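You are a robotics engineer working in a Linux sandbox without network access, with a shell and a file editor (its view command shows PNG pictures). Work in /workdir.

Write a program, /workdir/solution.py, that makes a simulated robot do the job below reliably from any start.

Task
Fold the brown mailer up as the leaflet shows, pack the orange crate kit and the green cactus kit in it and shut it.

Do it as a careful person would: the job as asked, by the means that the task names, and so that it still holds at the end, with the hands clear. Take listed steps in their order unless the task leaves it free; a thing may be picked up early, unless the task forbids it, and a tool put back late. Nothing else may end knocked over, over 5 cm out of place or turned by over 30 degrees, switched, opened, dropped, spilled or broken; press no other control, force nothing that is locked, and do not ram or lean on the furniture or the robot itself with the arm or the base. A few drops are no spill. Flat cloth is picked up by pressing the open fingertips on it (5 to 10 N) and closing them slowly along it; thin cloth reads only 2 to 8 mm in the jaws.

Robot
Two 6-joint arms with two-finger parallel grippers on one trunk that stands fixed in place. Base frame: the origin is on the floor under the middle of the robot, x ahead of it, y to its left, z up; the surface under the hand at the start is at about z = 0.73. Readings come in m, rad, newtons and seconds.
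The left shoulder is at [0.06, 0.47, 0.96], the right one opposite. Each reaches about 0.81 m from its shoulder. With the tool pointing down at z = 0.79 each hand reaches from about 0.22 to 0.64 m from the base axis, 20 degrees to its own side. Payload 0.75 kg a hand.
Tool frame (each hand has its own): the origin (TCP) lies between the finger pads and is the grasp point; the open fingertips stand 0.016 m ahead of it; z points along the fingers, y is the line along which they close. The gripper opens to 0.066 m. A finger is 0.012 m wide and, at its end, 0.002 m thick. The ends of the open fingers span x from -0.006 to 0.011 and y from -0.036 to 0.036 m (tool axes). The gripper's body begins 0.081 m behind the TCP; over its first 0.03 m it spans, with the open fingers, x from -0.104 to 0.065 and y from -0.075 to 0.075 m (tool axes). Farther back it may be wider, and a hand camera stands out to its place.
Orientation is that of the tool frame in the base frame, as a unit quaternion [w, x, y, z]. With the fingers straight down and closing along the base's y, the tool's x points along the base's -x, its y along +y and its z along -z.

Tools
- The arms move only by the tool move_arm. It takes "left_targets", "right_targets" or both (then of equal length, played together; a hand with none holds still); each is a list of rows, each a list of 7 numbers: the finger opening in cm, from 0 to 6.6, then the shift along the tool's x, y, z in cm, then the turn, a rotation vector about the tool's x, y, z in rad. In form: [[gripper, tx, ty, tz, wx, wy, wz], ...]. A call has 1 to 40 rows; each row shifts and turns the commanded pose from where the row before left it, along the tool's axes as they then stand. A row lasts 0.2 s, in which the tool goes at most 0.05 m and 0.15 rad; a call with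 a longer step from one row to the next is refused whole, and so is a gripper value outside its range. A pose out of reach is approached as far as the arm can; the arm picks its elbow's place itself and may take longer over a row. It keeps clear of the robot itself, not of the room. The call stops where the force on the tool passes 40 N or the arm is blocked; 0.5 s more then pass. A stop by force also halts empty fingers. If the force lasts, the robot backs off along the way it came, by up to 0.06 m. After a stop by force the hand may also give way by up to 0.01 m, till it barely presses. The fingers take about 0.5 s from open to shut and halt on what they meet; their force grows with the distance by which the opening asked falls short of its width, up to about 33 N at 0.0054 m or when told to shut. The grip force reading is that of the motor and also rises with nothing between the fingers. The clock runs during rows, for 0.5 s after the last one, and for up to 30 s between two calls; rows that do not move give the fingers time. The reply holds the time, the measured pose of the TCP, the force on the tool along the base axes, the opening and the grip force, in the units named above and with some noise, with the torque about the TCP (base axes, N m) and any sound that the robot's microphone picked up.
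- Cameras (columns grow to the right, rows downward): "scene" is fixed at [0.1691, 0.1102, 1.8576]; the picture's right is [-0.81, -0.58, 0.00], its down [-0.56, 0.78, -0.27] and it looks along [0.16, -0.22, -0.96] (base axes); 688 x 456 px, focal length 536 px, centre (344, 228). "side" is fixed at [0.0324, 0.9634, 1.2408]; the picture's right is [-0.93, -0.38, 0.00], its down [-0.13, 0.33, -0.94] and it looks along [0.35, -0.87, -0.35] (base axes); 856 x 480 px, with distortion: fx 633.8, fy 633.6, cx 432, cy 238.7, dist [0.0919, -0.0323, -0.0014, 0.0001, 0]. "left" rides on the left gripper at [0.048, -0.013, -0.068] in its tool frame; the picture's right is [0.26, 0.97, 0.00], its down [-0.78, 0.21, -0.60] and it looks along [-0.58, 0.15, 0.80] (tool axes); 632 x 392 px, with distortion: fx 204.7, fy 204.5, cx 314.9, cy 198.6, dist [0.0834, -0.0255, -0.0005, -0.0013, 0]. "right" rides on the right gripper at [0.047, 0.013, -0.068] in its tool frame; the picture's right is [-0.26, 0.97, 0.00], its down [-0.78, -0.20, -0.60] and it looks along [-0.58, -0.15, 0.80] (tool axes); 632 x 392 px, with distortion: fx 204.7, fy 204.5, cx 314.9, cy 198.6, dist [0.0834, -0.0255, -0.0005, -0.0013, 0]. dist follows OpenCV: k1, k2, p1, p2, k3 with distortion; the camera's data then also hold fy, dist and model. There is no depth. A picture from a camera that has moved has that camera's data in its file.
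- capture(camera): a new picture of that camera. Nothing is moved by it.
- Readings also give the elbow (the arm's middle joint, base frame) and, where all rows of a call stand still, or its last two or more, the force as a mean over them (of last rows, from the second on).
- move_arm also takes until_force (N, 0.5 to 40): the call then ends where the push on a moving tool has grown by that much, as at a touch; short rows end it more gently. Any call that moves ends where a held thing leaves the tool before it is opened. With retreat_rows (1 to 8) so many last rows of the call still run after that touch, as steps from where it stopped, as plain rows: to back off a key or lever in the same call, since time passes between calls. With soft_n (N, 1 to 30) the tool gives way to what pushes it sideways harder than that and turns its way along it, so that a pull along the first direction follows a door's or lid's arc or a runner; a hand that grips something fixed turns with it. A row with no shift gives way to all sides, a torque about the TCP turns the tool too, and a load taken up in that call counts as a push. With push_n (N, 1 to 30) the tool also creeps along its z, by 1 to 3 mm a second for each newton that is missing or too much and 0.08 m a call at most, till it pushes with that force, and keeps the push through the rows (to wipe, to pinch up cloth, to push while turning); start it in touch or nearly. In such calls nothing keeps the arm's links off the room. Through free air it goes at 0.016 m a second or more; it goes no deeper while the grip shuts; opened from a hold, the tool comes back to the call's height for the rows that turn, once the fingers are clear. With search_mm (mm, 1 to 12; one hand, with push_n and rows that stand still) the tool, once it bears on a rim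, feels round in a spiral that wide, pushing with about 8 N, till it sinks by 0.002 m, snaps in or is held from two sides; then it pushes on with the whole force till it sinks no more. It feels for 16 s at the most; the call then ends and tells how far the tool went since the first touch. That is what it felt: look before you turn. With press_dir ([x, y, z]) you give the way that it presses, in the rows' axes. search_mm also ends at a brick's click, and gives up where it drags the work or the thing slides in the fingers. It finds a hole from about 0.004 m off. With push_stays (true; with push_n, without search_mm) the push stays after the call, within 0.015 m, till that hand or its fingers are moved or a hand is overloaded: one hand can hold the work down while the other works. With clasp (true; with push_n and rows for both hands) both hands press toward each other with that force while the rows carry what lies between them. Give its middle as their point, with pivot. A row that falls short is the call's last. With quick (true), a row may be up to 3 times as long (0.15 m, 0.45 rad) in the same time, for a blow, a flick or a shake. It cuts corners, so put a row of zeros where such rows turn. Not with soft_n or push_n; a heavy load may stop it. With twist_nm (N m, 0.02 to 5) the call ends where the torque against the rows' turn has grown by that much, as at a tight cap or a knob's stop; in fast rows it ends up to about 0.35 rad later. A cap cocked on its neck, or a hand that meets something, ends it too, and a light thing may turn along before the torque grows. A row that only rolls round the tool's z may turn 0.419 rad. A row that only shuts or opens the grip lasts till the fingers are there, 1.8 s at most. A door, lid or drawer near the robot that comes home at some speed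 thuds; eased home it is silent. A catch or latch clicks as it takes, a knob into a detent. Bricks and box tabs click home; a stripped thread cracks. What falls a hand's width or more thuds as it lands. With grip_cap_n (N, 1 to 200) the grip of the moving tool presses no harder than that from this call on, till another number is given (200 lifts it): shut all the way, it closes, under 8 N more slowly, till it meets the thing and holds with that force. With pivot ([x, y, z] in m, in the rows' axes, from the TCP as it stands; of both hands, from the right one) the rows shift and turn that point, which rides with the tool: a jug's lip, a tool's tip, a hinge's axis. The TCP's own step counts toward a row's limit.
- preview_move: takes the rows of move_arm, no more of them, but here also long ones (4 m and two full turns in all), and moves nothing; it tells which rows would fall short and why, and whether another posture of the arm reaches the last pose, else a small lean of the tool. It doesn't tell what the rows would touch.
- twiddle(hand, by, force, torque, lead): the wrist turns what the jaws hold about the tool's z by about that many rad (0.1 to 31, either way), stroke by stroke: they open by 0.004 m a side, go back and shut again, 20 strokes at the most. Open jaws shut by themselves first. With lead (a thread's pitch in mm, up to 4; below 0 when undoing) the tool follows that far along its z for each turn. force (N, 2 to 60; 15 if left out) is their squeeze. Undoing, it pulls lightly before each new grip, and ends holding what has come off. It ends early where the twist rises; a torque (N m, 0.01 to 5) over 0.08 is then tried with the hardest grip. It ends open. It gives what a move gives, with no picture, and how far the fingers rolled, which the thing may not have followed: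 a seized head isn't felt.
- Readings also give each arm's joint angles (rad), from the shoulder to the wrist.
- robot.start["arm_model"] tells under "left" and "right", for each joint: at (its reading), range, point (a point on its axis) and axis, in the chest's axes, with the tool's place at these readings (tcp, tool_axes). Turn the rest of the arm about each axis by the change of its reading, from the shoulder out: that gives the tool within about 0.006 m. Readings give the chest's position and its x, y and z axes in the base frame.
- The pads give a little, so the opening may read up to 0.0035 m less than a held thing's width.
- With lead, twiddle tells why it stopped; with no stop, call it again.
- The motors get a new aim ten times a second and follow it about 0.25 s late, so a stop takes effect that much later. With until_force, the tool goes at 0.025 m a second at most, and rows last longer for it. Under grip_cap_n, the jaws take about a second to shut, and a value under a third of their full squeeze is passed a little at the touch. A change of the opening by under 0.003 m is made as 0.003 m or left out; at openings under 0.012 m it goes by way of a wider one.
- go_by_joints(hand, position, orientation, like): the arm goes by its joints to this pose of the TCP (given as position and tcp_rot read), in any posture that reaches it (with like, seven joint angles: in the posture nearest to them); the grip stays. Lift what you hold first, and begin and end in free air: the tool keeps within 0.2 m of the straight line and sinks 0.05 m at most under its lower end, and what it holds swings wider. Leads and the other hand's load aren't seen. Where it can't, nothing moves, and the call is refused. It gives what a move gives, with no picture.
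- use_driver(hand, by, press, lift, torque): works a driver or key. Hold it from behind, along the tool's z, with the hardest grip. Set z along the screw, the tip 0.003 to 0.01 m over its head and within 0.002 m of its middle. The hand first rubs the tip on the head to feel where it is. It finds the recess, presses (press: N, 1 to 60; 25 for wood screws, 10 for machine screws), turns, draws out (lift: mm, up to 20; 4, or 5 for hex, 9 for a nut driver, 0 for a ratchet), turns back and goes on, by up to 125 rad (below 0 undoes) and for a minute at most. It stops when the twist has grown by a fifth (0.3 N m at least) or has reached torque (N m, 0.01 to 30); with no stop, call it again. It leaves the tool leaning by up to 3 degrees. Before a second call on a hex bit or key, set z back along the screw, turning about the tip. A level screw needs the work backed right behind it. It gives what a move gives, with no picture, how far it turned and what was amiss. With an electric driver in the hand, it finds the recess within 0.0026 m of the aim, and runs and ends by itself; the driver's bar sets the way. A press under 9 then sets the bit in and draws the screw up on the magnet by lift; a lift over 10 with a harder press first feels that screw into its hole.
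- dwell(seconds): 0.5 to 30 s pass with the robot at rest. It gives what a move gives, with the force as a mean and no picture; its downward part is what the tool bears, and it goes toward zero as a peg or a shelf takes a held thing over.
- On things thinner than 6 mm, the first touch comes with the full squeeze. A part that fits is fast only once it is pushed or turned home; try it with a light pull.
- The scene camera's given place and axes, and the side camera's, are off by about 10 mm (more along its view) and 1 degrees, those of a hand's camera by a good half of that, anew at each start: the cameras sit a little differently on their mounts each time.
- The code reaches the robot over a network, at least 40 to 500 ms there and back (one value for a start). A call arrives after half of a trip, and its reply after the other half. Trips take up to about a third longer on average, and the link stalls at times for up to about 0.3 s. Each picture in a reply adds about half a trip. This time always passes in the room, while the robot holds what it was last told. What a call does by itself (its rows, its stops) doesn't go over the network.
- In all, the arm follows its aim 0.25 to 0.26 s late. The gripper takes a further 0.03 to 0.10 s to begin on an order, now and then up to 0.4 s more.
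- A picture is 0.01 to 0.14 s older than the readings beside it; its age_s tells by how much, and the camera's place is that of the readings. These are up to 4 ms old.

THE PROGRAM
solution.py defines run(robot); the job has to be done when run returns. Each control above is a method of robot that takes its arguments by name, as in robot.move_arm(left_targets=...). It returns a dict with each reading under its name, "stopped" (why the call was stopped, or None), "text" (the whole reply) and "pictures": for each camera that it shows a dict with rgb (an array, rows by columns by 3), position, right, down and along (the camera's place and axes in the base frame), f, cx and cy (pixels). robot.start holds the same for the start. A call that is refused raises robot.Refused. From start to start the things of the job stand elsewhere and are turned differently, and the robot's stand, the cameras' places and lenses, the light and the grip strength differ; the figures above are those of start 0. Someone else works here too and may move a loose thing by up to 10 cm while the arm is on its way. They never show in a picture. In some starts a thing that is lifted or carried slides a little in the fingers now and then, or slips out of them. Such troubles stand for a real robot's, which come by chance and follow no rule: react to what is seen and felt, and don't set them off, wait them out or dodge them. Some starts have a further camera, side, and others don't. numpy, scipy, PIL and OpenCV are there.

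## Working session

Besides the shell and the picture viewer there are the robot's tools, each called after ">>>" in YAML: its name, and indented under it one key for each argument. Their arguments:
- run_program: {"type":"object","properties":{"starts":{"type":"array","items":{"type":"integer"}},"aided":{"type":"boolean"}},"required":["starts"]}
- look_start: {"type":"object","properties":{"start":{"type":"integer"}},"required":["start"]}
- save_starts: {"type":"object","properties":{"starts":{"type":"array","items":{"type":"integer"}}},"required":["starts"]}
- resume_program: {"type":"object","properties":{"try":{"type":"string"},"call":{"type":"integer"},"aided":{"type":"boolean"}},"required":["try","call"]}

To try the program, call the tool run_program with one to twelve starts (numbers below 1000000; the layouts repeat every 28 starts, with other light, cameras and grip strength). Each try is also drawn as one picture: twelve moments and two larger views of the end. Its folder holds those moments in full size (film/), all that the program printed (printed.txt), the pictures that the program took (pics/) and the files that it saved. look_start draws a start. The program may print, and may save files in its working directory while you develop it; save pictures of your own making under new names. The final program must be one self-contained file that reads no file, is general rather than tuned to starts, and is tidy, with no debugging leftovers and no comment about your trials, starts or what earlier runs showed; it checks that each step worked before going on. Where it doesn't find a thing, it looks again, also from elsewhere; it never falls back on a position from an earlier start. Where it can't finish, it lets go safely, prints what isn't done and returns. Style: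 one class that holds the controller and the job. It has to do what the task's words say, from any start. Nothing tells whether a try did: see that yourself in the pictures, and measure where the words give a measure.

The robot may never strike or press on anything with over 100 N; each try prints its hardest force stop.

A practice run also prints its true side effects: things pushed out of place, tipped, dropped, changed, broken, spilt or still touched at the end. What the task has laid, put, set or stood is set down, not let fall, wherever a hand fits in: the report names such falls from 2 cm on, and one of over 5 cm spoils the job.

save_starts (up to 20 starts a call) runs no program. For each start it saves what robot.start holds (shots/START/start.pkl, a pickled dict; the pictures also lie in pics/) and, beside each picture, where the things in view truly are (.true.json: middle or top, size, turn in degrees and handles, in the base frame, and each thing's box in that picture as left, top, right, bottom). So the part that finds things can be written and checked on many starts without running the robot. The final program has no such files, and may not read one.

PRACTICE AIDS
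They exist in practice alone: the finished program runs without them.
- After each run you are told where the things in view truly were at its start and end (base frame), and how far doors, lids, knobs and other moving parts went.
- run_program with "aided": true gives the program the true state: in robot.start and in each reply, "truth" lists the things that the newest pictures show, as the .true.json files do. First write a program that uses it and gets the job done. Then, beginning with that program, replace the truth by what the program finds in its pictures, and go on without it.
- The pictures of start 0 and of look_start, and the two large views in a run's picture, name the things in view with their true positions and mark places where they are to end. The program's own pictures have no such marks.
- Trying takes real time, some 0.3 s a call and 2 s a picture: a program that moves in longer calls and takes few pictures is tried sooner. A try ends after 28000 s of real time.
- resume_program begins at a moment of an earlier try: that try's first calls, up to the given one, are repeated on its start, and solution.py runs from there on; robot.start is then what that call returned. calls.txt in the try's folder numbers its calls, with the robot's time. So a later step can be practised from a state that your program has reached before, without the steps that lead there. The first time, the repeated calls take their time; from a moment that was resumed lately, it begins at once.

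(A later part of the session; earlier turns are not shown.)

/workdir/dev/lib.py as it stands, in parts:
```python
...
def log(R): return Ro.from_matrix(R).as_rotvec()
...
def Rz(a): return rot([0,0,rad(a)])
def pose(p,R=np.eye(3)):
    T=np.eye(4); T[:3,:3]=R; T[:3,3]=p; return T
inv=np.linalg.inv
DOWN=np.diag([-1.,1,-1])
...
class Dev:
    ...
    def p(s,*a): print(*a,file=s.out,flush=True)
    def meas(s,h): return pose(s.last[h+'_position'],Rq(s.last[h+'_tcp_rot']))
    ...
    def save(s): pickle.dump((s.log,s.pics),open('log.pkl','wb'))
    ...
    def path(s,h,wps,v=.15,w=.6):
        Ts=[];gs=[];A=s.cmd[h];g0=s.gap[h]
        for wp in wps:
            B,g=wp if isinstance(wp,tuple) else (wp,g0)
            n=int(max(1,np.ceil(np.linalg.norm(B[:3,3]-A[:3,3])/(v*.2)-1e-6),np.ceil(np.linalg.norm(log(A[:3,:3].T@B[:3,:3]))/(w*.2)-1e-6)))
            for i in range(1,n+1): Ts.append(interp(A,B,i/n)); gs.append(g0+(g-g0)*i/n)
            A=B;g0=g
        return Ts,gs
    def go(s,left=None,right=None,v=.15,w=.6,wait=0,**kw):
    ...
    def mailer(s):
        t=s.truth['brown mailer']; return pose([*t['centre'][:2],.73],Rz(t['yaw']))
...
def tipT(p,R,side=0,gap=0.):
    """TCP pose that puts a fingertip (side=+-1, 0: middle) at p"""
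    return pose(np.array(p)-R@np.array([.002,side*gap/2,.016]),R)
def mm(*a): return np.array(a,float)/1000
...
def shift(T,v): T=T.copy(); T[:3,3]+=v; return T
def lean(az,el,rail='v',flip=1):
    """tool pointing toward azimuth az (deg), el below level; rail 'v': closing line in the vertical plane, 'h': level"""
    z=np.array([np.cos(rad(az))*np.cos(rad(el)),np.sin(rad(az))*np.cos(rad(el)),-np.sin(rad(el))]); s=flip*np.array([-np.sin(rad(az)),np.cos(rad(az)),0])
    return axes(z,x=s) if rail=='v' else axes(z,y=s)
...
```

```bash
cd /workdir; for r in $(ls -d runs/* | tail -3); do echo $r; cut -c1-190 $r/log.txt; stat -c '%y %n' $r/solution.py $r/log.pkl; done
```

```text
runs/009_start34
  touch right [1.9 0.3 0.7] depth 16.0
dragged r p [333.5   1.1 749.6] e [-10.8  11.5  10.9] r [ 1.3 -0.2  1.1] F [-8.7, -8.0, 8.3] g 0.066 | [0.327, 0.007, 0.731] -83.0 0 
lifted r p [332.3  -2.6 825. ] e [ -1.2  -3.7 -13.7] r [-1.4  0.7  0.3] F [1.2, 0.7, -4.3] g 0.066 | [0.328, 0.006, 0.732] -83.0 0 
  touch left [ 5.1 -2.2  2.2] depth 7.9
  touch right [0.7 1.6 2.8] depth 13.3
 r p [ 534.9 -120.2  748. ] e [ 1.5 -0.7  7. ] r [ 0.3  0.5 -0.3] F [2.1, 0.0, 7.6] g 0.0 | [0.333, -0.001, 0.732] -83.0 0 
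 r p [ 546.5 -110.3  748.1] e [ 17.  -22.6   7.1] r [-0.4  0.1 -1.9] F [-16.2, -17.1, 10.6] g 0.0 | [0.336, -0.003, 0.732] -81.0 0 
10 r p [ 546.6 -110.3  748.2] e [ 16.2 -18.9  -4. ] r [-0.4  0.1 -1.9] F [15.1, 3.8, -1.5] g 0.0 | [0.336, -0.003, 0.732] -81.0 0 
25 r p [ 543.6 -110.9  748.4] e [ 13.6 -22.6 -13.7] r [-0.8  0.7 -2.1] F [20.7, 6.0, -0.7] g 0.0 | [0.336, -0.003, 0.732] -81.0 0 
40 r p [ 540.1 -111.   750.7] e [ 10.8 -28.3 -20.2] r [-1.6  1.6 -2.3] F [3.3, -4.9, -5.6] g 0.0 | [0.336, -0.003, 0.732] -81.0 0 rlw=2
55 r p [524.7 -73.7 770.5] e [-3.7  1.4 -7.5] r [-0.3  0.9  0.5] F [-2.6, -1.4, -1.6] g 0.0 | [0.336, -0.004, 0.732] -81.0 0 rlw=1
rel | [0.337, -0.004, 0.732] -81.0 0 rlw=1
 r p [ 533.4 -128.3  746.9] e [-1.5 -0.3  1.9] r [ 0.2  0.5 -0.3] F [-11.0, -5.3, 4.1] g 0.0 | [0.337, -0.004, 0.732] -81.0 0 rlw=1
 r p [ 547.  -120.8  745.8] e [ 15.8 -22.6   1. ] r [-0.  -0.3 -2.1] F [-11.2, -12.5, 6.5] g 0.0 | [0.337, -0.004, 0.731] -81.0 0 rlw=1
push 60 | [0.337, -0.004, 0.732] -82.0 0 rlw=1
   rel | [0.337, -0.004, 0.732] -82.0 0 
push 90 | [0.337, -0.004, 0.732] -82.0 0 
   rel | [0.337, -0.004, 0.732] -82.0 0 
push 120 | [0.337, -0.004, 0.732] -82.0 0 
   rel | [0.337, -0.004, 0.732] -82.0 0 
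push 150 | [0.337, -0.004, 0.732] -82.0 0 
   rel | [0.337, -0.004, 0.732] -82.0 0 
push 170 | [0.337, -0.004, 0.732] -82.0 0 
   rel | [0.337, -0.004, 0.732] -82.0 0 
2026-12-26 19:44:52.618113978 +0000 runs/009_start34/solution.py
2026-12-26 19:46:24.998193573 +0000 runs/009_start34/log.pkl
runs/009_start6
  touch right [1.8 2.8 0.9] depth 14.8
dragged r p [379.9   2.6 749.8] e [-10.7  13.4  10.9] r [ 1.3 -0.1  1.3] F [-10.2, -8.8, 7.2] g 0.066 | [0.356, 0.009, 0.731] -84.0 0 
lifted r p [378.   -0.8 823.6] e [ -1.9  -3.4 -15.3] r [-1.3  1.   0.3] F [4.1, 4.4, -4.7] g 0.066 | [0.356, 0.008, 0.731] -84.0 0 
   TEXT right hand out of reach, approached as far as the arm can: row 15 (row 15: the arm would meet the robot's body; short by 0.004 m and 0.035 rad)
   TEXT right hand out of reach, approached as far as the arm can: row 1 (row 1: the arm would meet the robot's body; short by 0.02 m and 0.0 rad)
   TEXT right hand out of reach, approached as far as the arm can: row 1 (row 1: the arm would meet the robot's body; short by 0.019 m and 0.0 rad)
   TEXT right hand out of reach, approached as far as the arm can: row 1 (row 1: the arm would meet the robot's body; short by 0.007 m and 0.0 rad)
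  touch left [ 0.3 12.4 15.3] depth 58.9
  touch right [ 9.5 -2.3 42.9] depth 85.5
 r p [249.2  16.7 872.9] e [16.3 -8.9 78.6] r [-1.1  0.4 -2.9] F [1.6, 1.6, -5.1] g 0.066 | [0.356, 0.008, 0.731] -84.0 0 
 r p [278.1  23.5 886.9] e [13.4 -5.5 92.6] r [ 0.4  0.2 -2.4] F [-3.3, -11.9, 0.3] g 0.066 | [0.356, 0.008, 0.731] -84.0 0 
10 r p [286.6  25.2 863.4] e [13.6 -1.2 96.6] r [ 0.9  0.2 -1.9] F [-0.1, 1.6, 2.5] g 0.066 | [0.356, 0.008, 0.731] -84.0 0 
25 r p [288.9  22.  865.5] e [12.2 -4.8 86.8] r [-0.1  0.4 -2.3] F [-3.2, -8.3, -1.6] g 0.066 | [0.356, 0.008, 0.731] -84.0 0 
40 r p [296.2  21.5 873.3] e [12.8 -6.  84. ] r [-0.4  0.5 -2.4] F [-1.5, -4.6, -2.7] g 0.066 | [0.356, 0.008, 0.731] -84.0 0 
55 r p [304.9  22.  882.4] e [12.3 -6.5 84.6] r [-0.4  0.5 -2.4] F [-2.3, -6.3, -2.1] g 0.066 | [0.356, 0.008, 0.731] -84.0 0 
rel | [0.356, 0.008, 0.731] -84.0 0 
 r p [225.5 -31.8 844.9] e [11.3  3.3 97.6] r [ 0.9  0.3 -2. ] F [-0.7, 1.2, 3.3] g 0.0 | [0.356, 0.008, 0.731] -84.0 0 
 r p [261.1 -34.5 841.1] e [12.1 -3.1 94.1] r [ 0.5  0.2 -2.4] F [-1.9, -6.4, 3.1] g 0.0 | [0.356, 0.008, 0.731] -84.0 0 
push 30 | [0.356, 0.008, 0.731] -84.0 0 
   rel | [0.356, 0.008, 0.731] -84.0 0 
push 60 | [0.356, 0.008, 0.731] -84.0 0 
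   rel | [0.356, 0.008, 0.731] -84.0 0 
push 90 | [0.356, 0.008, 0.731] -84.0 0 
   rel | [0.356, 0.008, 0.731] -84.0 0 
push 115 | [0.356, 0.008, 0.731] -84.0 0 
   rel | [0.356, 0.008, 0.731] -84.0 0 
push 150 | [0.356, 0.008, 0.731] -84.0 0 
   rel | [0.356, 0.008, 0.731] -84.0 0 
held 0.5 | [0.356, 0.008, 0.731] -84.0 0 
   rel | [0.356, 0.008, 0.731] -84.0 0 
held 10 | [0.356, 0.008, 0.731] -84.0 0 
   rel | [0.356, 0.008, 0.731] -84.0 0 
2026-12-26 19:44:52.110385975 +0000 runs/009_start6/solution.py
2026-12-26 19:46:23.560171525 +0000 runs/009_start6/log.pkl
runs/009_start62
60 right hand would fall short: row 1 (row 1: the arm would meet the robot's body; short by 0.065 m and 0.489 rad; no clear posture reaches the last pose from here)
50 right hand would fall short: row 1 (row 1: the arm would meet the robot's body; short by 0.075 m and 0.576 rad; no clear posture reaches the last pose from here)
45 right hand would fall short: row 1 (row 1: the arm would meet the robot's body; short by 0.079 m and 0.628 rad; no clear posture reaches the last pose from here)
40 right hand would fall short: row 1 (row 1: the arm would meet the robot's body; short by 0.083 m and 0.646 rad; no clear posture reaches the last pose from here)
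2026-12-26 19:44:52.385975642 +0000 runs/009_start62/solution.py
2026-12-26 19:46:39.244452773 +0000 runs/009_start62/log.pkl
```

```bash
cd /workdir
cat > solution.py <<'E'
import sys,os,re; sys.path.insert(0,'/workdir/dev')
from lib import *
def run(robot):
    d=Dev(robot); n=(int(os.getcwd().split('start')[-1])-6)//28
    try: A(d,robot,n)
    finally: d.save()
def plate(d,robot):
    for name,R in(('down',DOWN),('railx',Rz(90)@DOWN),('lean60',lean(0,60,'v',-1)),('side45',lean(90,45,'v',1))):
        out=[]
        for z in (.735,.77,.80,.83,.86):
            T=tipT([.45,-.1,z],R); D=inv(d.cmd['right'])@T; v=R.T@[-.45,0,0]
            t=robot.preview_move(right_targets=[[0,*(D[:3,3]*100),*log(D[:3,:3])],[0,*(v*100),0,0,0]])['text']
            out.append(re.findall(r'row (\d): .*?short by ([\d.]+) m',t))
        d.p(name,out)
def lift(d,h,F,r,el,g,comp,v,tag):
    """F: frame at hinge, x outward"""
    R=lean(180,el,'v',1 if h=='right' else -1); sd=1 if R[2,1]<0 else -1
    t=lambda x,z:(F@tipT(mm(x,0,z),R,sd,g),g)
    d.go(**{h:(shift(t(r+15,0)[0],[0,0,.06]),g)},v=.25,w=.74)
    d.press(1,**{h:t(r+15,0)})
    u=F[:3,0]; p0=d.meas(h)[:3,3]
    d.go(**{h:shift(d.cmd[h],-u*(15+comp)/1000)},v=.06); C=d.cmd[h].copy(); p1=d.meas(h)[:3,3]
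    d.go(**{h:[shift(C,u*a/1000+[0,0,b/1000]) for a,b in((0,20),(-5,38),(-14,54))]},v=v); p2=d.meas(h)[:3,3]
    d.q(f'{tag} el{el} g{g} comp{comp} v{v} slid {(p0-p1)@u*1000:.0f} top {(p1-p2)@u*1000:.0f},{(p2-p1)[2]*1000:.0f}')
    d.go(**{h:[shift(d.cmd[h],u*.04+[0,0,.035]),shift(d.cmd[h],u*.06+[0,0,.07])]},v=.2); d.q('     rel')
def A(d,robot,n):
    if n==0: plate(d,robot)
    el,g,comp=[(40,.066,25),(60,.066,25),(80,.066,25),(60,.066,12),(85,0,25)][n]
    M=d.mailer(); H=M@tipT(mm(0,0,3),lean(0,65,'h'))
    d.go(left=(shift(H,[0,0,.05]),.03),right=shift(d.cmd['right'],[0,-.15,0]),v=.25); d.press(15,left=(H,.03))
    lift(d,'right',d.mailer()@pose(mm(158,0,0)),61.5,el,g,comp,.2,'inner')
    d.go(left=shift(d.cmd['left'],[0,0,.05]))
    H=d.mailer()@tipT(mm(-30,187,3),lean(0,55,'h'))
    d.go(left=(shift(H,[0,0,.03]),.03),v=.25); d.press(15,left=(H,.03))
    lift(d,'right',d.mailer()@pose(mm(77,187,0)),55,el,g,comp,.2,'wing')
    d.go(left=shift(d.cmd['left'],[0,0,.05]),right=shift(d.cmd['right'],[-.1,-.1,.03]),v=.25)
    H=d.mailer()@tipT(mm(0,0,3),lean(180,65,'h'))
    d.go(left=(tipT([.3,.25,.85],DOWN),.03),right=(shift(H,[0,-.05,.1]),.03),v=.25,w=.74); d.press(15,right=(H,.03))
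    lift(d,'left',d.mailer()@pose(mm(-158,0,0),Rz(180)),61.5,el,g,comp,.06,'linner')
E
```

```text
(no output)
```

>>> run_program:
  starts: [6,34,62,90,118]
  aided: true

```text
start 6: the program ran to its end; ended at 54 s after 61 calls; force stops 4, the hardest at 54 N; side effects: mailer is still touched; picture: runs/010_start6/film.png
truly, at the start (base frame, m): brown mailer middle [0.299, 0.006, 0.731], turned -82.0 degrees; orange crate kit middle [0.54, 0.188, 0.738], turned 99.0 degrees; brown mailer inside top [0.303, 0.007, 0.733], turned -82.0 degrees; green cactus kit middle [0.645, 0.242, 0.739], turned -36.0 degrees; pink-potted cactus middle [0.48, 0.365, 0.753], turned -81.0 degrees; brown mailer right outer wall middle [0.317, -0.112, 0.731], turned to -0.0 degrees (shut 90.0, open 0.0); brown mailer right back ear middle [0.401, -0.089, 0.731], turned to 0.0 degrees (shut 90.0, open 0.0); brown mailer right wall top middle [0.322, -0.147, 0.731], turned to 0.0 degrees (shut 90.0, open 0.0); red-potted cactus middle [0.48, 0.425, 0.745], turned -90.0 degrees; brown mailer back wall middle [0.386, 0.02, 0.731], turned to -0.0 degrees (shut 90.0, open 0.0); brown mailer right inner wall middle [0.327, -0.181, 0.731], turned to 0.0 degrees (shut 90.0, open 0.0); blue-potted cactus middle [0.54, 0.365, 0.745], turned -63.0 degrees; brown mailer right front ear middle [0.23, -0.115, 0.731], turned to -0.0 degrees (shut 90.0, open 0.0); brown mailer right lid wing middle [0.487, -0.067, 0.731], turned to 0.0 degrees (shut 90.0, open 0.0); yellow-potted cactus middle [0.54, 0.425, 0.747], turned -72.0 degrees; brown mailer front wall middle [0.212, -0.006, 0.731], turned to 0.0 degrees (shut 90.0, open 0.0)
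truly, at the end (base frame, m): brown mailer middle [0.316, 0.009, 0.731], turned -81.0 degrees; orange crate kit middle [0.54, 0.188, 0.738], turned 99.0 degrees; brown mailer inside top [0.32, 0.01, 0.733], turned -81.0 degrees; green cactus kit middle [0.645, 0.242, 0.739], turned -36.0 degrees; brown mailer front wall middle [0.229, -0.004, 0.732], turned to 0.1 degrees (shut 90.0, open 0.0); brown mailer back wall middle [0.403, 0.022, 0.732], turned to 0.0 degrees (shut 90.0, open 0.0); brown mailer right outer wall middle [0.334, -0.11, 0.732], turned to 0.0 degrees (shut 90.0, open 0.0); brown mailer left outer wall middle [0.297, 0.128, 0.732], turned to 0.2 degrees (shut 90.0, open 0.0); brown mailer right front ear middle [0.247, -0.113, 0.732], turned to 0.0 degrees (shut 90.0, open 0.0); brown mailer right back ear middle [0.418, -0.086, 0.732], turned to 0.2 degrees (shut 90.0, open 0.0); brown mailer left front ear middle [0.213, 0.104, 0.732], turned to 0.0 degrees (shut 90.0, open 0.0); brown mailer left back ear middle [0.385, 0.131, 0.732], turned to 0.1 degrees (shut 90.0, open 0.0); brown mailer right wall top middle [0.339, -0.144, 0.732], turned to 0.1 degrees (shut 90.0, open 0.0); brown mailer left wall top middle [0.292, 0.162, 0.732], turned to -0.0 degrees (shut 90.0, open 0.0); brown mailer lid middle [0.488, 0.036, 0.732], turned to -0.0 degrees (shut 90.0, open 0.0); brown mailer left inner wall middle [0.287, 0.196, 0.732], turned to 0.0 degrees (shut 90.0, open 0.0)
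truly, parts that move: brown mailer right outer wall turns from 90 (shut) to 0 (open) degrees: -0 at the start, -0 to 0.1 on the way, 0 at the end; brown mailer right back ear turns from 90 (shut) to 0 (open) degrees: 0 at the start, 0 to 0.2 on the way, 0.2 at the end; brown mailer right wall top turns from 90 (shut) to 0 (open) degrees: 0 at the start, 0 to 0.1 on the way, 0.1 at the end; brown mailer back wall turns from 90 (shut) to 0 (open) degrees: -0 at the start, -0 to -0 on the way, 0 at the end; brown mailer right inner wall turns from 90 (shut) to 0 (open) degrees: 0 at the start, 0 to 0 on the way, 0 at the end; brown mailer right front ear turns from 90 (shut) to 0 (open) degrees: -0 at the start, -0 to -0 on the way, 0 at the end; brown mailer right lid wing turns from 90 (shut) to 0 (open) degrees: 0 at the start, 0 to 0.3 on the way, 0.3 at the end; brown mailer front wall turns from 90 (shut) to 0 (open) degrees: 0 at the start, 0 to 0.1 on the way, 0.1 at the end

start 34: the program ran to its end; ended at 51 s after 41 calls; force stops 3, the hardest at 55 N; side effects: mailer is still touched; picture: runs/010_start34/film.png
truly, at the start (base frame, m): brown mailer middle [0.299, 0.006, 0.731], turned -82.0 degrees; orange crate kit middle [0.54, 0.188, 0.738], turned 99.0 degrees; brown mailer inside top [0.303, 0.007, 0.733], turned -82.0 degrees; green cactus kit middle [0.645, 0.242, 0.739], turned -36.0 degrees; brown mailer right outer wall middle [0.317, -0.112, 0.731], turned to -0.0 degrees (shut 90.0, open 0.0); brown mailer right back ear middle [0.401, -0.089, 0.731], turned to 0.0 degrees (shut 90.0, open 0.0); brown mailer right wall top middle [0.322, -0.147, 0.731], turned to 0.0 degrees (shut 90.0, open 0.0); brown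 mailer back wall middle [0.386, 0.02, 0.731], turned to -0.0 degrees (shut 90.0, open 0.0); brown mailer right inner wall middle [0.327, -0.181, 0.731], turned to 0.0 degrees (shut 90.0, open 0.0); brown mailer right front ear middle [0.23, -0.115, 0.731], turned to -0.0 degrees (shut 90.0, open 0.0); brown mailer right lid wing middle [0.487, -0.067, 0.731], turned to 0.0 degrees (shut 90.0, open 0.0); brown mailer front wall middle [0.212, -0.006, 0.731], turned to 0.0 degrees (shut 90.0, open 0.0); brown mailer lid middle [0.472, 0.032, 0.731], turned to -0.0 degrees (shut 90.0, open 0.0); pink-potted cactus middle [0.48, 0.365, 0.753], turned -81.0 degrees; brown mailer left back ear middle [0.369, 0.128, 0.731], turned to 0.0 degrees (shut 90.0, open 0.0); red-potted cactus middle [0.48, 0.425, 0.745], turned -90.0 degrees
truly, at the end (base frame, m): brown mailer middle [0.308, 0.011, 0.731], turned -81.0 degrees; orange crate kit middle [0.54, 0.188, 0.738], turned 99.0 degrees; brown mailer inside top [0.312, 0.012, 0.733], turned -81.0 degrees; green cactus kit middle [0.645, 0.242, 0.739], turned -36.0 degrees; brown mailer front wall middle [0.221, -0.003, 0.732], turned to 0.1 degrees (shut 90.0, open 0.0); brown mailer back wall middle [0.395, 0.025, 0.732], turned to 0.0 degrees (shut 90.0, open 0.0); brown mailer right outer wall middle [0.327, -0.107, 0.732], turned to 0.0 degrees (shut 90.0, open 0.0); brown mailer left outer wall middle [0.289, 0.129, 0.732], turned to 0.1 degrees (shut 90.0, open 0.0); brown mailer right front ear middle [0.24, -0.111, 0.732], turned to 0.0 degrees (shut 90.0, open 0.0); brown mailer right back ear middle [0.411, -0.084, 0.732], turned to 0.0 degrees (shut 90.0, open 0.0); brown mailer left front ear middle [0.205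, 0.106, 0.732], turned to 0.0 degrees (shut 90.0, open 0.0); brown mailer left back ear middle [0.376, 0.133, 0.732], turned to 0.2 degrees (shut 90.0, open 0.0); brown mailer right wall top middle [0.333, -0.142, 0.732], turned to 0.0 degrees (shut 90.0, open 0.0); brown mailer left wall top middle [0.283, 0.164, 0.732], turned to -0.0 degrees (shut 90.0, open 0.0); brown mailer left inner wall middle [0.278, 0.198, 0.732], turned to -0.0 degrees (shut 90.0, open 0.0); brown mailer lid middle [0.48, 0.039, 0.732], turned to -0.0 degrees (shut 90.0, open 0.0)
truly, parts that move: brown mailer right outer wall turns from 90 (shut) to 0 (open) degrees: -0 at the start, -0 to 0.1 on the way, 0 at the end; brown mailer right back ear turns from 90 (shut) to 0 (open) degrees: 0 at the start, 0 to 0 on the way, 0 at the end; brown mailer right wall top turns from 90 (shut) to 0 (open) degrees: 0 at the start, 0 to 0 on the way, 0 at the end; brown mailer back wall turns from 90 (shut) to 0 (open) degrees: -0 at the start, -0 to -0 on the way, 0 at the end; brown mailer right inner wall turns from 90 (shut) to 0 (open) degrees: 0 at the start, 0 to 0 on the way, 0 at the end; brown mailer right front ear turns from 90 (shut) to 0 (open) degrees: -0 at the start, -0 to -0 on the way, 0 at the end; brown mailer right lid wing turns from 90 (shut) to 0 (open) degrees: 0 at the start, 0 to 1.1 on the way, 1.1 at the end; brown mailer front wall turns from 90 (shut) to 0 (open) degrees: 0 at the start, 0 to 0.1 on the way, 0.1 at the end

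start 62: the program ran to its end; ended at 51 s after 41 calls; force stops 1, the hardest at 42 N; side effects: mailer is still touched; picture: runs/010_start62/film.png
truly, at the start (base frame, m): brown mailer middle [0.299, 0.006, 0.731], turned -82.0 degrees; orange crate kit middle [0.54, 0.188, 0.738], turned 99.0 degrees; brown mailer inside top [0.303, 0.007, 0.733], turned -82.0 degrees; green cactus kit middle [0.645, 0.242, 0.739], turned -36.0 degrees; brown mailer right outer wall middle [0.317, -0.112, 0.731], turned to -0.0 degrees (shut 90.0, open 0.0); brown mailer front wall middle [0.212, -0.006, 0.731], turned to 0.0 degrees (shut 90.0, open 0.0); brown mailer right front ear middle [0.23, -0.115, 0.731], turned to -0.0 degrees (shut 90.0, open 0.0); brown mailer right wall top middle [0.322, -0.147, 0.731], turned to 0.0 degrees (shut 90.0, open 0.0); brown mailer back wall middle [0.386, 0.02, 0.731], turned to -0.0 degrees (shut 90.0, open 0.0); brown mailer right back ear middle [0.401, -0.089, 0.731], turned to 0.0 degrees (shut 90.0, open 0.0); brown mailer right inner wall middle [0.327, -0.181, 0.731], turned to 0.0 degrees (shut 90.0, open 0.0); brown mailer left outer wall middle [0.281, 0.125, 0.731], turned to -0.0 degrees (shut 90.0, open 0.0); brown mailer left front ear middle [0.197, 0.102, 0.731], turned to -0.0 degrees (shut 90.0, open 0.0); brown mailer left back ear middle [0.369, 0.128, 0.731], turned to 0.0 degrees (shut 90.0, open 0.0); brown mailer lid middle [0.472, 0.032, 0.731], turned to -0.0 degrees (shut 90.0, open 0.0); brown mailer left wall top middle [0.276, 0.16, 0.731], turned to 0.0 degrees (shut 90.0, open 0.0)
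truly, at the end (base frame, m): brown mailer middle [0.313, -0.001, 0.731], turned -81.0 degrees; orange crate kit middle [0.54, 0.188, 0.738], turned 99.0 degrees; brown mailer inside top [0.317, 0.0, 0.733], turned -81.0 degrees; green cactus kit middle [0.645, 0.242, 0.739], turned -36.0 degrees; brown mailer front wall middle [0.227, -0.014, 0.732], turned to 0.1 degrees (shut 90.0, open 0.0); brown mailer back wall middle [0.4, 0.013, 0.732], turned to 0.0 degrees (shut 90.0, open 0.0); brown mailer right outer wall middle [0.332, -0.119, 0.732], turned to 0.0 degrees (shut 90.0, open 0.0); brown mailer left outer wall middle [0.294, 0.118, 0.732], turned to 0.0 degrees (shut 90.0, open 0.0); brown mailer right front ear middle [0.245, -0.123, 0.732], turned to 0.0 degrees (shut 90.0, open 0.0); brown mailer right back ear middle [0.416, -0.096, 0.732], turned to 0.1 degrees (shut 90.0, open 0.0); brown mailer left front ear middle [0.21, 0.094, 0.732], turned to 0.0 degrees (shut 90.0, open 0.0); brown mailer left back ear middle [0.382, 0.121, 0.732], turned to 0.1 degrees (shut 90.0, open 0.0); brown mailer right wall top middle [0.337, -0.154, 0.732], turned to 1.0 degrees (shut 90.0, open 0.0); brown mailer left inner wall middle [0.284, 0.186, 0.732], turned to 0.0 degrees (shut 90.0, open 0.0); brown mailer left wall top middle [0.289, 0.152, 0.732], turned to 0.0 degrees (shut 90.0, open 0.0); brown mailer lid middle [0.486, 0.026, 0.732], turned to -0.0 degrees (shut 90.0, open 0.0)
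truly, parts that move: brown mailer right outer wall turns from 90 (shut) to 0 (open) degrees: -0 at the start, -0 to -0 on the way, 0 at the end; brown mailer front wall turns from 90 (shut) to 0 (open) degrees: 0 at the start, 0 to 0.1 on the way, 0.1 at the end; brown mailer right front ear turns from 90 (shut) to 0 (open) degrees: -0 at the start, -0 to -0 on the way, 0 at the end; brown mailer right wall top turns from 90 (shut) to 0 (open) degrees: 0 at the start, 0 to 16.7 on the way, 1 at the end; brown mailer back wall turns from 90 (shut) to 0 (open) degrees: -0 at the start, -0 to -0 on the way, 0 at the end; brown mailer right back ear turns from 90 (shut) to 0 (open) degrees: 0 at the start, 0 to 0.1 on the way, 0.1 at the end; brown mailer right inner wall turns from 90 (shut) to 0 (open) degrees: 0 at the start, 0 to 26.3 on the way, 6.8 at the end; brown mailer left outer wall turns from 90 (shut) to 0 (open) degrees: -0 at the start, -0 to 0.1 on the way, 0 at the end

start 90: the program ran to its end; ended at 55 s after 41 calls; force stops 2, the hardest at 52 N; side effects: mailer is still touched; picture: runs/010_start90/film.png
truly, at the start (base frame, m): brown mailer middle [0.299, 0.006, 0.731], turned -82.0 degrees; orange crate kit middle [0.54, 0.188, 0.738], turned 99.0 degrees; brown mailer inside top [0.303, 0.007, 0.733], turned -82.0 degrees; green cactus kit middle [0.645, 0.242, 0.739], turned -36.0 degrees; brown mailer right outer wall middle [0.317, -0.112, 0.731], turned to -0.0 degrees (shut 90.0, open 0.0); brown mailer right back ear middle [0.401, -0.089, 0.731], turned to 0.0 degrees (shut 90.0, open 0.0); brown mailer right wall top middle [0.322, -0.147, 0.731], turned to 0.0 degrees (shut 90.0, open 0.0);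 brown mailer right inner wall middle [0.327, -0.181, 0.731], turned to 0.0 degrees (shut 90.0, open 0.0); brown mailer back wall middle [0.386, 0.02, 0.731], turned to -0.0 degrees (shut 90.0, open 0.0); brown mailer right front ear middle [0.23, -0.115, 0.731], turned to -0.0 degrees (shut 90.0, open 0.0); pink-potted cactus middle [0.48, 0.365, 0.753], turned -81.0 degrees; brown mailer right lid wing middle [0.487, -0.067, 0.731], turned to 0.0 degrees (shut 90.0, open 0.0); brown mailer front wall middle [0.212, -0.006, 0.731], turned to 0.0 degrees (shut 90.0, open 0.0); brown mailer lid middle [0.472, 0.032, 0.731], turned to -0.0 degrees (shut 90.0, open 0.0); brown mailer left back ear middle [0.369, 0.128, 0.731], turned to 0.0 degrees (shut 90.0, open 0.0); brown mailer left lid wing middle [0.457, 0.131, 0.731], turned to 0.0 degrees (shut 90.0, open 0.0)
truly, at the end (base frame, m): brown mailer middle [0.313, -0.002, 0.731], turned -81.0 degrees; orange crate kit middle [0.54, 0.188, 0.738], turned 99.0 degrees; brown mailer inside top [0.317, -0.002, 0.733], turned -81.0 degrees; green cactus kit middle [0.645, 0.242, 0.739], turned -36.0 degrees; brown mailer front wall middle [0.226, -0.015, 0.732], turned to 0.1 degrees (shut 90.0, open 0.0); brown mailer back wall middle [0.4, 0.011, 0.732], turned to 0.0 degrees (shut 90.0, open 0.0); brown mailer right outer wall middle [0.331, -0.121, 0.732], turned to 0.0 degrees (shut 90.0, open 0.0); brown mailer left outer wall middle [0.295, 0.116, 0.732], turned to 0.0 degrees (shut 90.0, open 0.0); brown mailer right front ear middle [0.244, -0.124, 0.732], turned to 0.0 degrees (shut 90.0, open 0.0); brown mailer right back ear middle [0.415, -0.098, 0.732], turned to 0.1 degrees (shut 90.0, open 0.0);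 brown mailer left front ear middle [0.211, 0.093, 0.732], turned to 0.0 degrees (shut 90.0, open 0.0); brown mailer left back ear middle [0.382, 0.12, 0.732], turned to 0.1 degrees (shut 90.0, open 0.0); brown mailer right wall top middle [0.336, -0.155, 0.732], turned to 2.4 degrees (shut 90.0, open 0.0); brown mailer left wall top middle [0.289, 0.151, 0.732], turned to 0.0 degrees (shut 90.0, open 0.0); brown mailer left inner wall middle [0.284, 0.185, 0.732], turned to 0.0 degrees (shut 90.0, open 0.0); brown mailer lid middle [0.485, 0.024, 0.732], turned to -0.0 degrees (shut 90.0, open 0.0)
truly, parts that move: brown mailer right outer wall turns from 90 (shut) to 0 (open) degrees: -0 at the start, -0 to 2.7 on the way, 0 at the end; brown mailer right back ear turns from 90 (shut) to 0 (open) degrees: 0 at the start, 0 to 0.1 on the way, 0.1 at the end; brown mailer right wall top turns from 90 (shut) to 0 (open) degrees: 0 at the start, 0 to 18 on the way, 2.4 at the end; brown mailer right inner wall turns from 90 (shut) to 0 (open) degrees: 0 at the start, 0 to 15.9 on the way, 0.2 at the end; brown mailer back wall turns from 90 (shut) to 0 (open) degrees: -0 at the start, -0.1 to -0 on the way, 0 at the end; brown mailer right front ear turns from 90 (shut) to 0 (open) degrees: -0 at the start, -0 to -0 on the way, 0 at the end; brown mailer right lid wing turns from 90 (shut) to 0 (open) degrees: 0 at the start, 0 to 0 on the way, 0 at the end; brown mailer front wall turns from 90 (shut) to 0 (open) degrees: 0 at the start, 0 to 0.1 on the way, 0.1 at the end

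start 118: the program ran to its end; ended at 54 s after 41 calls; force stops 3, the hardest at 49 N; side effects: mailer is still touched; picture: runs/010_start118/film.png
truly, at the start (base frame, m): brown mailer middle [0.299, 0.006, 0.731], turned -82.0 degrees; orange crate kit middle [0.54, 0.188, 0.738], turned 99.0 degrees; brown mailer inside top [0.303, 0.007, 0.733], turned -82.0 degrees; green cactus kit middle [0.645, 0.242, 0.739], turned -36.0 degrees; brown mailer right outer wall middle [0.317, -0.112, 0.731], turned to -0.0 degrees (shut 90.0, open 0.0); brown mailer right front ear middle [0.23, -0.115, 0.731], turned to -0.0 degrees (shut 90.0, open 0.0); brown mailer right wall top middle [0.322, -0.147, 0.731], turned to 0.0 degrees (shut 90.0, open 0.0); brown mailer front wall middle [0.212, -0.006, 0.731], turned to 0.0 degrees (shut 90.0, open 0.0); brown mailer right inner wall middle [0.327, -0.181, 0.731], turned to 0.0 degrees (shut 90.0, open 0.0); brown mailer right back ear middle [0.401, -0.089, 0.731], turned to 0.0 degrees (shut 90.0, open 0.0); pink-potted cactus middle [0.48, 0.365, 0.753], turned -81.0 degrees; brown mailer back wall middle [0.386, 0.02, 0.731], turned to -0.0 degrees (shut 90.0, open 0.0); brown mailer left inner wall middle [0.271, 0.194, 0.731], turned to 0.0 degrees (shut 90.0, open 0.0); brown mailer left wall top middle [0.276, 0.16, 0.731], turned to 0.0 degrees (shut 90.0, open 0.0); red-potted cactus middle [0.48, 0.425, 0.745], turned -90.0 degrees; brown mailer left back ear middle [0.369, 0.128, 0.731], turned to 0.0 degrees (shut 90.0, open 0.0)
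truly, at the end (base frame, m): brown mailer middle [0.315, -0.003, 0.731], turned -81.0 degrees; orange crate kit middle [0.54, 0.188, 0.738], turned 99.0 degrees; brown mailer inside top [0.319, -0.002, 0.733], turned -81.0 degrees; green cactus kit middle [0.645, 0.242, 0.739], turned -36.0 degrees; brown mailer front wall middle [0.229, -0.016, 0.732], turned to 0.1 degrees (shut 90.0, open 0.0); brown mailer back wall middle [0.402, 0.011, 0.731], turned to 0.0 degrees (shut 90.0, open 0.0); brown mailer right outer wall middle [0.334, -0.121, 0.732], turned to 0.0 degrees (shut 90.0, open 0.0); brown mailer left outer wall middle [0.297, 0.116, 0.732], turned to 0.0 degrees (shut 90.0, open 0.0); brown mailer right front ear middle [0.247, -0.125, 0.732], turned to 0.0 degrees (shut 90.0, open 0.0); brown mailer right back ear middle [0.418, -0.098, 0.732], turned to 0.0 degrees (shut 90.0, open 0.0); brown mailer left front ear middle [0.213, 0.092, 0.732], turned to 0.0 degrees (shut 90.0, open 0.0); brown mailer left back ear middle [0.384, 0.12, 0.732], turned to 0.1 degrees (shut 90.0, open 0.0); brown mailer right wall top middle [0.34, -0.156, 0.732], turned to -0.0 degrees (shut 90.0, open 0.0); brown mailer left wall top middle [0.291, 0.15, 0.732], turned to -0.0 degrees (shut 90.0, open 0.0); brown mailer left inner wall middle [0.286, 0.184, 0.732], turned to -0.0 degrees (shut 90.0, open 0.0); brown mailer lid middle [0.488, 0.025, 0.731], turned to -0.0 degrees (shut 90.0, open 0.0)
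truly, parts that move: brown mailer right outer wall turns from 90 (shut) to 0 (open) degrees: -0 at the start, -0 to -0 on the way, 0 at the end; brown mailer right front ear turns from 90 (shut) to 0 (open) degrees: -0 at the start, -0 to -0 on the way, 0 at the end; brown mailer right wall top turns from 90 (shut) to 0 (open) degrees: 0 at the start, 0 to 0 on the way, -0 at the end; brown mailer front wall turns from 90 (shut) to 0 (open) degrees: 0 at the start, 0 to 0.1 on the way, 0.1 at the end; brown mailer right inner wall turns from 90 (shut) to 0 (open) degrees: 0 at the start, 0 to 0 on the way, -0 at the end; brown mailer right back ear turns from 90 (shut) to 0 (open) degrees: 0 at the start, 0 to 0 on the way, 0 at the end; brown mailer back wall turns from 90 (shut) to 0 (open) degrees: -0 at the start, -0 to -0 on the way, 0 at the end; brown mailer left inner wall turns from 90 (shut) to 0 (open) degrees: 0 at the start, 0 to 0 on the way, -0 at the end
```

```bash
cd /workdir; for r in $(ls -d runs/010*); do echo $r; grep -v touch $r/log.txt | cut -c1-190 ; done
```

```text
runs/010_start118
   STOPPED stopped in row 2 (left hand): the force on the tool passed its limit at 40 N (the readings are from after the stop); the commanded pose is now the measured one
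   STOPPED stopped in row 4 (right hand): the force on the tool passed its limit at 40 N (the readings are from after the stop); the commanded pose is now the measured one
inner el85 g0 comp25 v0.2 slid 2 top 8,46 | [0.305, -0.006, 0.731] -81.0 0 
     rel | [0.305, -0.006, 0.731] -81.0 0 
wing el85 g0 comp25 v0.2 slid 13 top 10,29 | [0.312, -0.012, 0.732] -81.0 0 rlw=33
     rel | [0.312, -0.012, 0.732] -81.0 0 rlw=12
   STOPPED stopped in row 4 (left hand): the force on the tool passed its limit at 49 N (the readings are from after the stop); the commanded pose is now the measured one
linner el85 g0 comp25 v0.06 slid 4 top 4,46 | [0.315, -0.003, 0.731] -81.0 0 
     rel | [0.315, -0.003, 0.731] -81.0 0 
runs/010_start34
   STOPPED stopped in row 4 (right hand): the force on the tool passed its limit at 40 N (the readings are from after the stop); the commanded pose is now the measured one
inner el60 g0.066 comp25 v0.2 slid 4 top 10,45 | [0.305, -0.006, 0.731] -81.0 0 
     rel | [0.305, -0.006, 0.731] -81.0 0 
wing el60 g0.066 comp25 v0.2 slid 19 top 37,27 | [0.303, 0.0, 0.732] -81.0 0 rlw=1
     rel | [0.303, 0.0, 0.732] -81.0 0 rlw=1
   STOPPED stopped in row 3 (left hand): the force on the tool passed its limit at 46 N (the readings are from after the stop); the commanded pose is now the measured one
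   STOPPED stopped in row 3 (left hand): the force on the tool passed its limit at 55 N (the readings are from after the stop); the commanded pose is now the measured one
linner el60 g0.066 comp25 v0.06 slid 0 top 8,48 | [0.308, 0.011, 0.731] -81.0 0 
     rel | [0.308, 0.011, 0.731] -81.0 0 
runs/010_start6
down [[('2', '0.232')], [('2', '0.197')], [('2', '0.186')], [('2', '0.181')], []]
railx [[('2', '0.251')], [('2', '0.234')], [('2', '0.222')], [('2', '0.025')], []]
lean60 [[('2', '0.297')], [('2', '0.292')], [('2', '0.258')], [('2', '0.223')], [('2', '0.037')]]
side45 [[('2', '0.236')], [('2', '0.201')], [('2', '0.201')], [('2', '0.197')], [('2', '0.059')]]
   STOPPED stopped in row 2 (left hand): the force on the tool passed its limit at 40 N (the readings are from after the stop); the commanded pose is now the measured one
   STOPPED stopped in row 4 (right hand): the force on the tool passed its limit at 40 N (the readings are from after the stop); the commanded pose is now the measured one
inner el40 g0.066 comp25 v0.2 slid 11 top 7,50 | [0.304, 0.003, 0.731] -81.0 0 
     rel | [0.304, 0.003, 0.732] -81.0 0 
wing el40 g0.066 comp25 v0.2 slid 14 top 43,27 | [0.31, -0.004, 0.732] -81.0 0 
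     rel | [0.311, -0.004, 0.732] -81.0 0 
   STOPPED stopped in row 3 (left hand): the force on the tool passed its limit at 47 N (the readings are from after the stop); the commanded pose is now the measured one
   STOPPED stopped in row 3 (left hand): the force on the tool passed its limit at 54 N (the readings are from after the stop); the commanded pose is now the measured one
linner el40 g0.066 comp25 v0.06 slid 4 top 5,50 | [0.316, 0.009, 0.731] -81.0 0 
     rel | [0.316, 0.009, 0.731] -81.0 0 
runs/010_start62
inner el80 g0.066 comp25 v0.2 slid 14 top 17,43 | [0.305, -0.005, 0.731] -81.0 0 riw=26 rwt=17
     rel | [0.305, -0.005, 0.731] -81.0 0 riw=7 rwt=1
wing el80 g0.066 comp25 v0.2 slid 14 top 35,49 | [0.31, -0.01, 0.732] -81.0 0 riw=7 rlw=1 rwt=1
     rel | [0.31, -0.01, 0.732] -81.0 0 riw=7 rlw=1 rwt=1
   STOPPED stopped in row 4 (left hand): the force on the tool passed its limit at 42 N (the readings are from after the stop); the commanded pose is now the measured one
linner el80 g0.066 comp25 v0.06 slid 2 top 6,47 | [0.313, -0.001, 0.731] -81.0 0 rwt=1
     rel | [0.313, -0.001, 0.731] -81.0 0 rwt=1
runs/010_start90
inner el60 g0.066 comp12 v0.2 slid 9 top 17,44 | [0.305, -0.005, 0.731] -81.0 0 riw=16 row=3 rwt=18
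     rel | [0.305, -0.005, 0.731] -81.0 0 rwt=2
wing el60 g0.066 comp12 v0.2 slid 13 top 28,32 | [0.31, -0.011, 0.732] -81.0 0 rwt=2
     rel | [0.31, -0.011, 0.732] -81.0 0 rwt=2
   STOPPED stopped in row 3 (left hand): the force on the tool passed its limit at 52 N (the readings are from after the stop); the commanded pose is now the measured one
   STOPPED stopped in row 3 (left hand): the force on the tool passed its limit at 46 N (the readings are from after the stop); the commanded pose is now the measured one
linner el60 g0.066 comp12 v0.06 slid 0 top 8,47 | [0.313, -0.002, 0.731] -81.0 0 rwt=2
     rel | [0.313, -0.002, 0.731] -81.0 0 rwt=2
```

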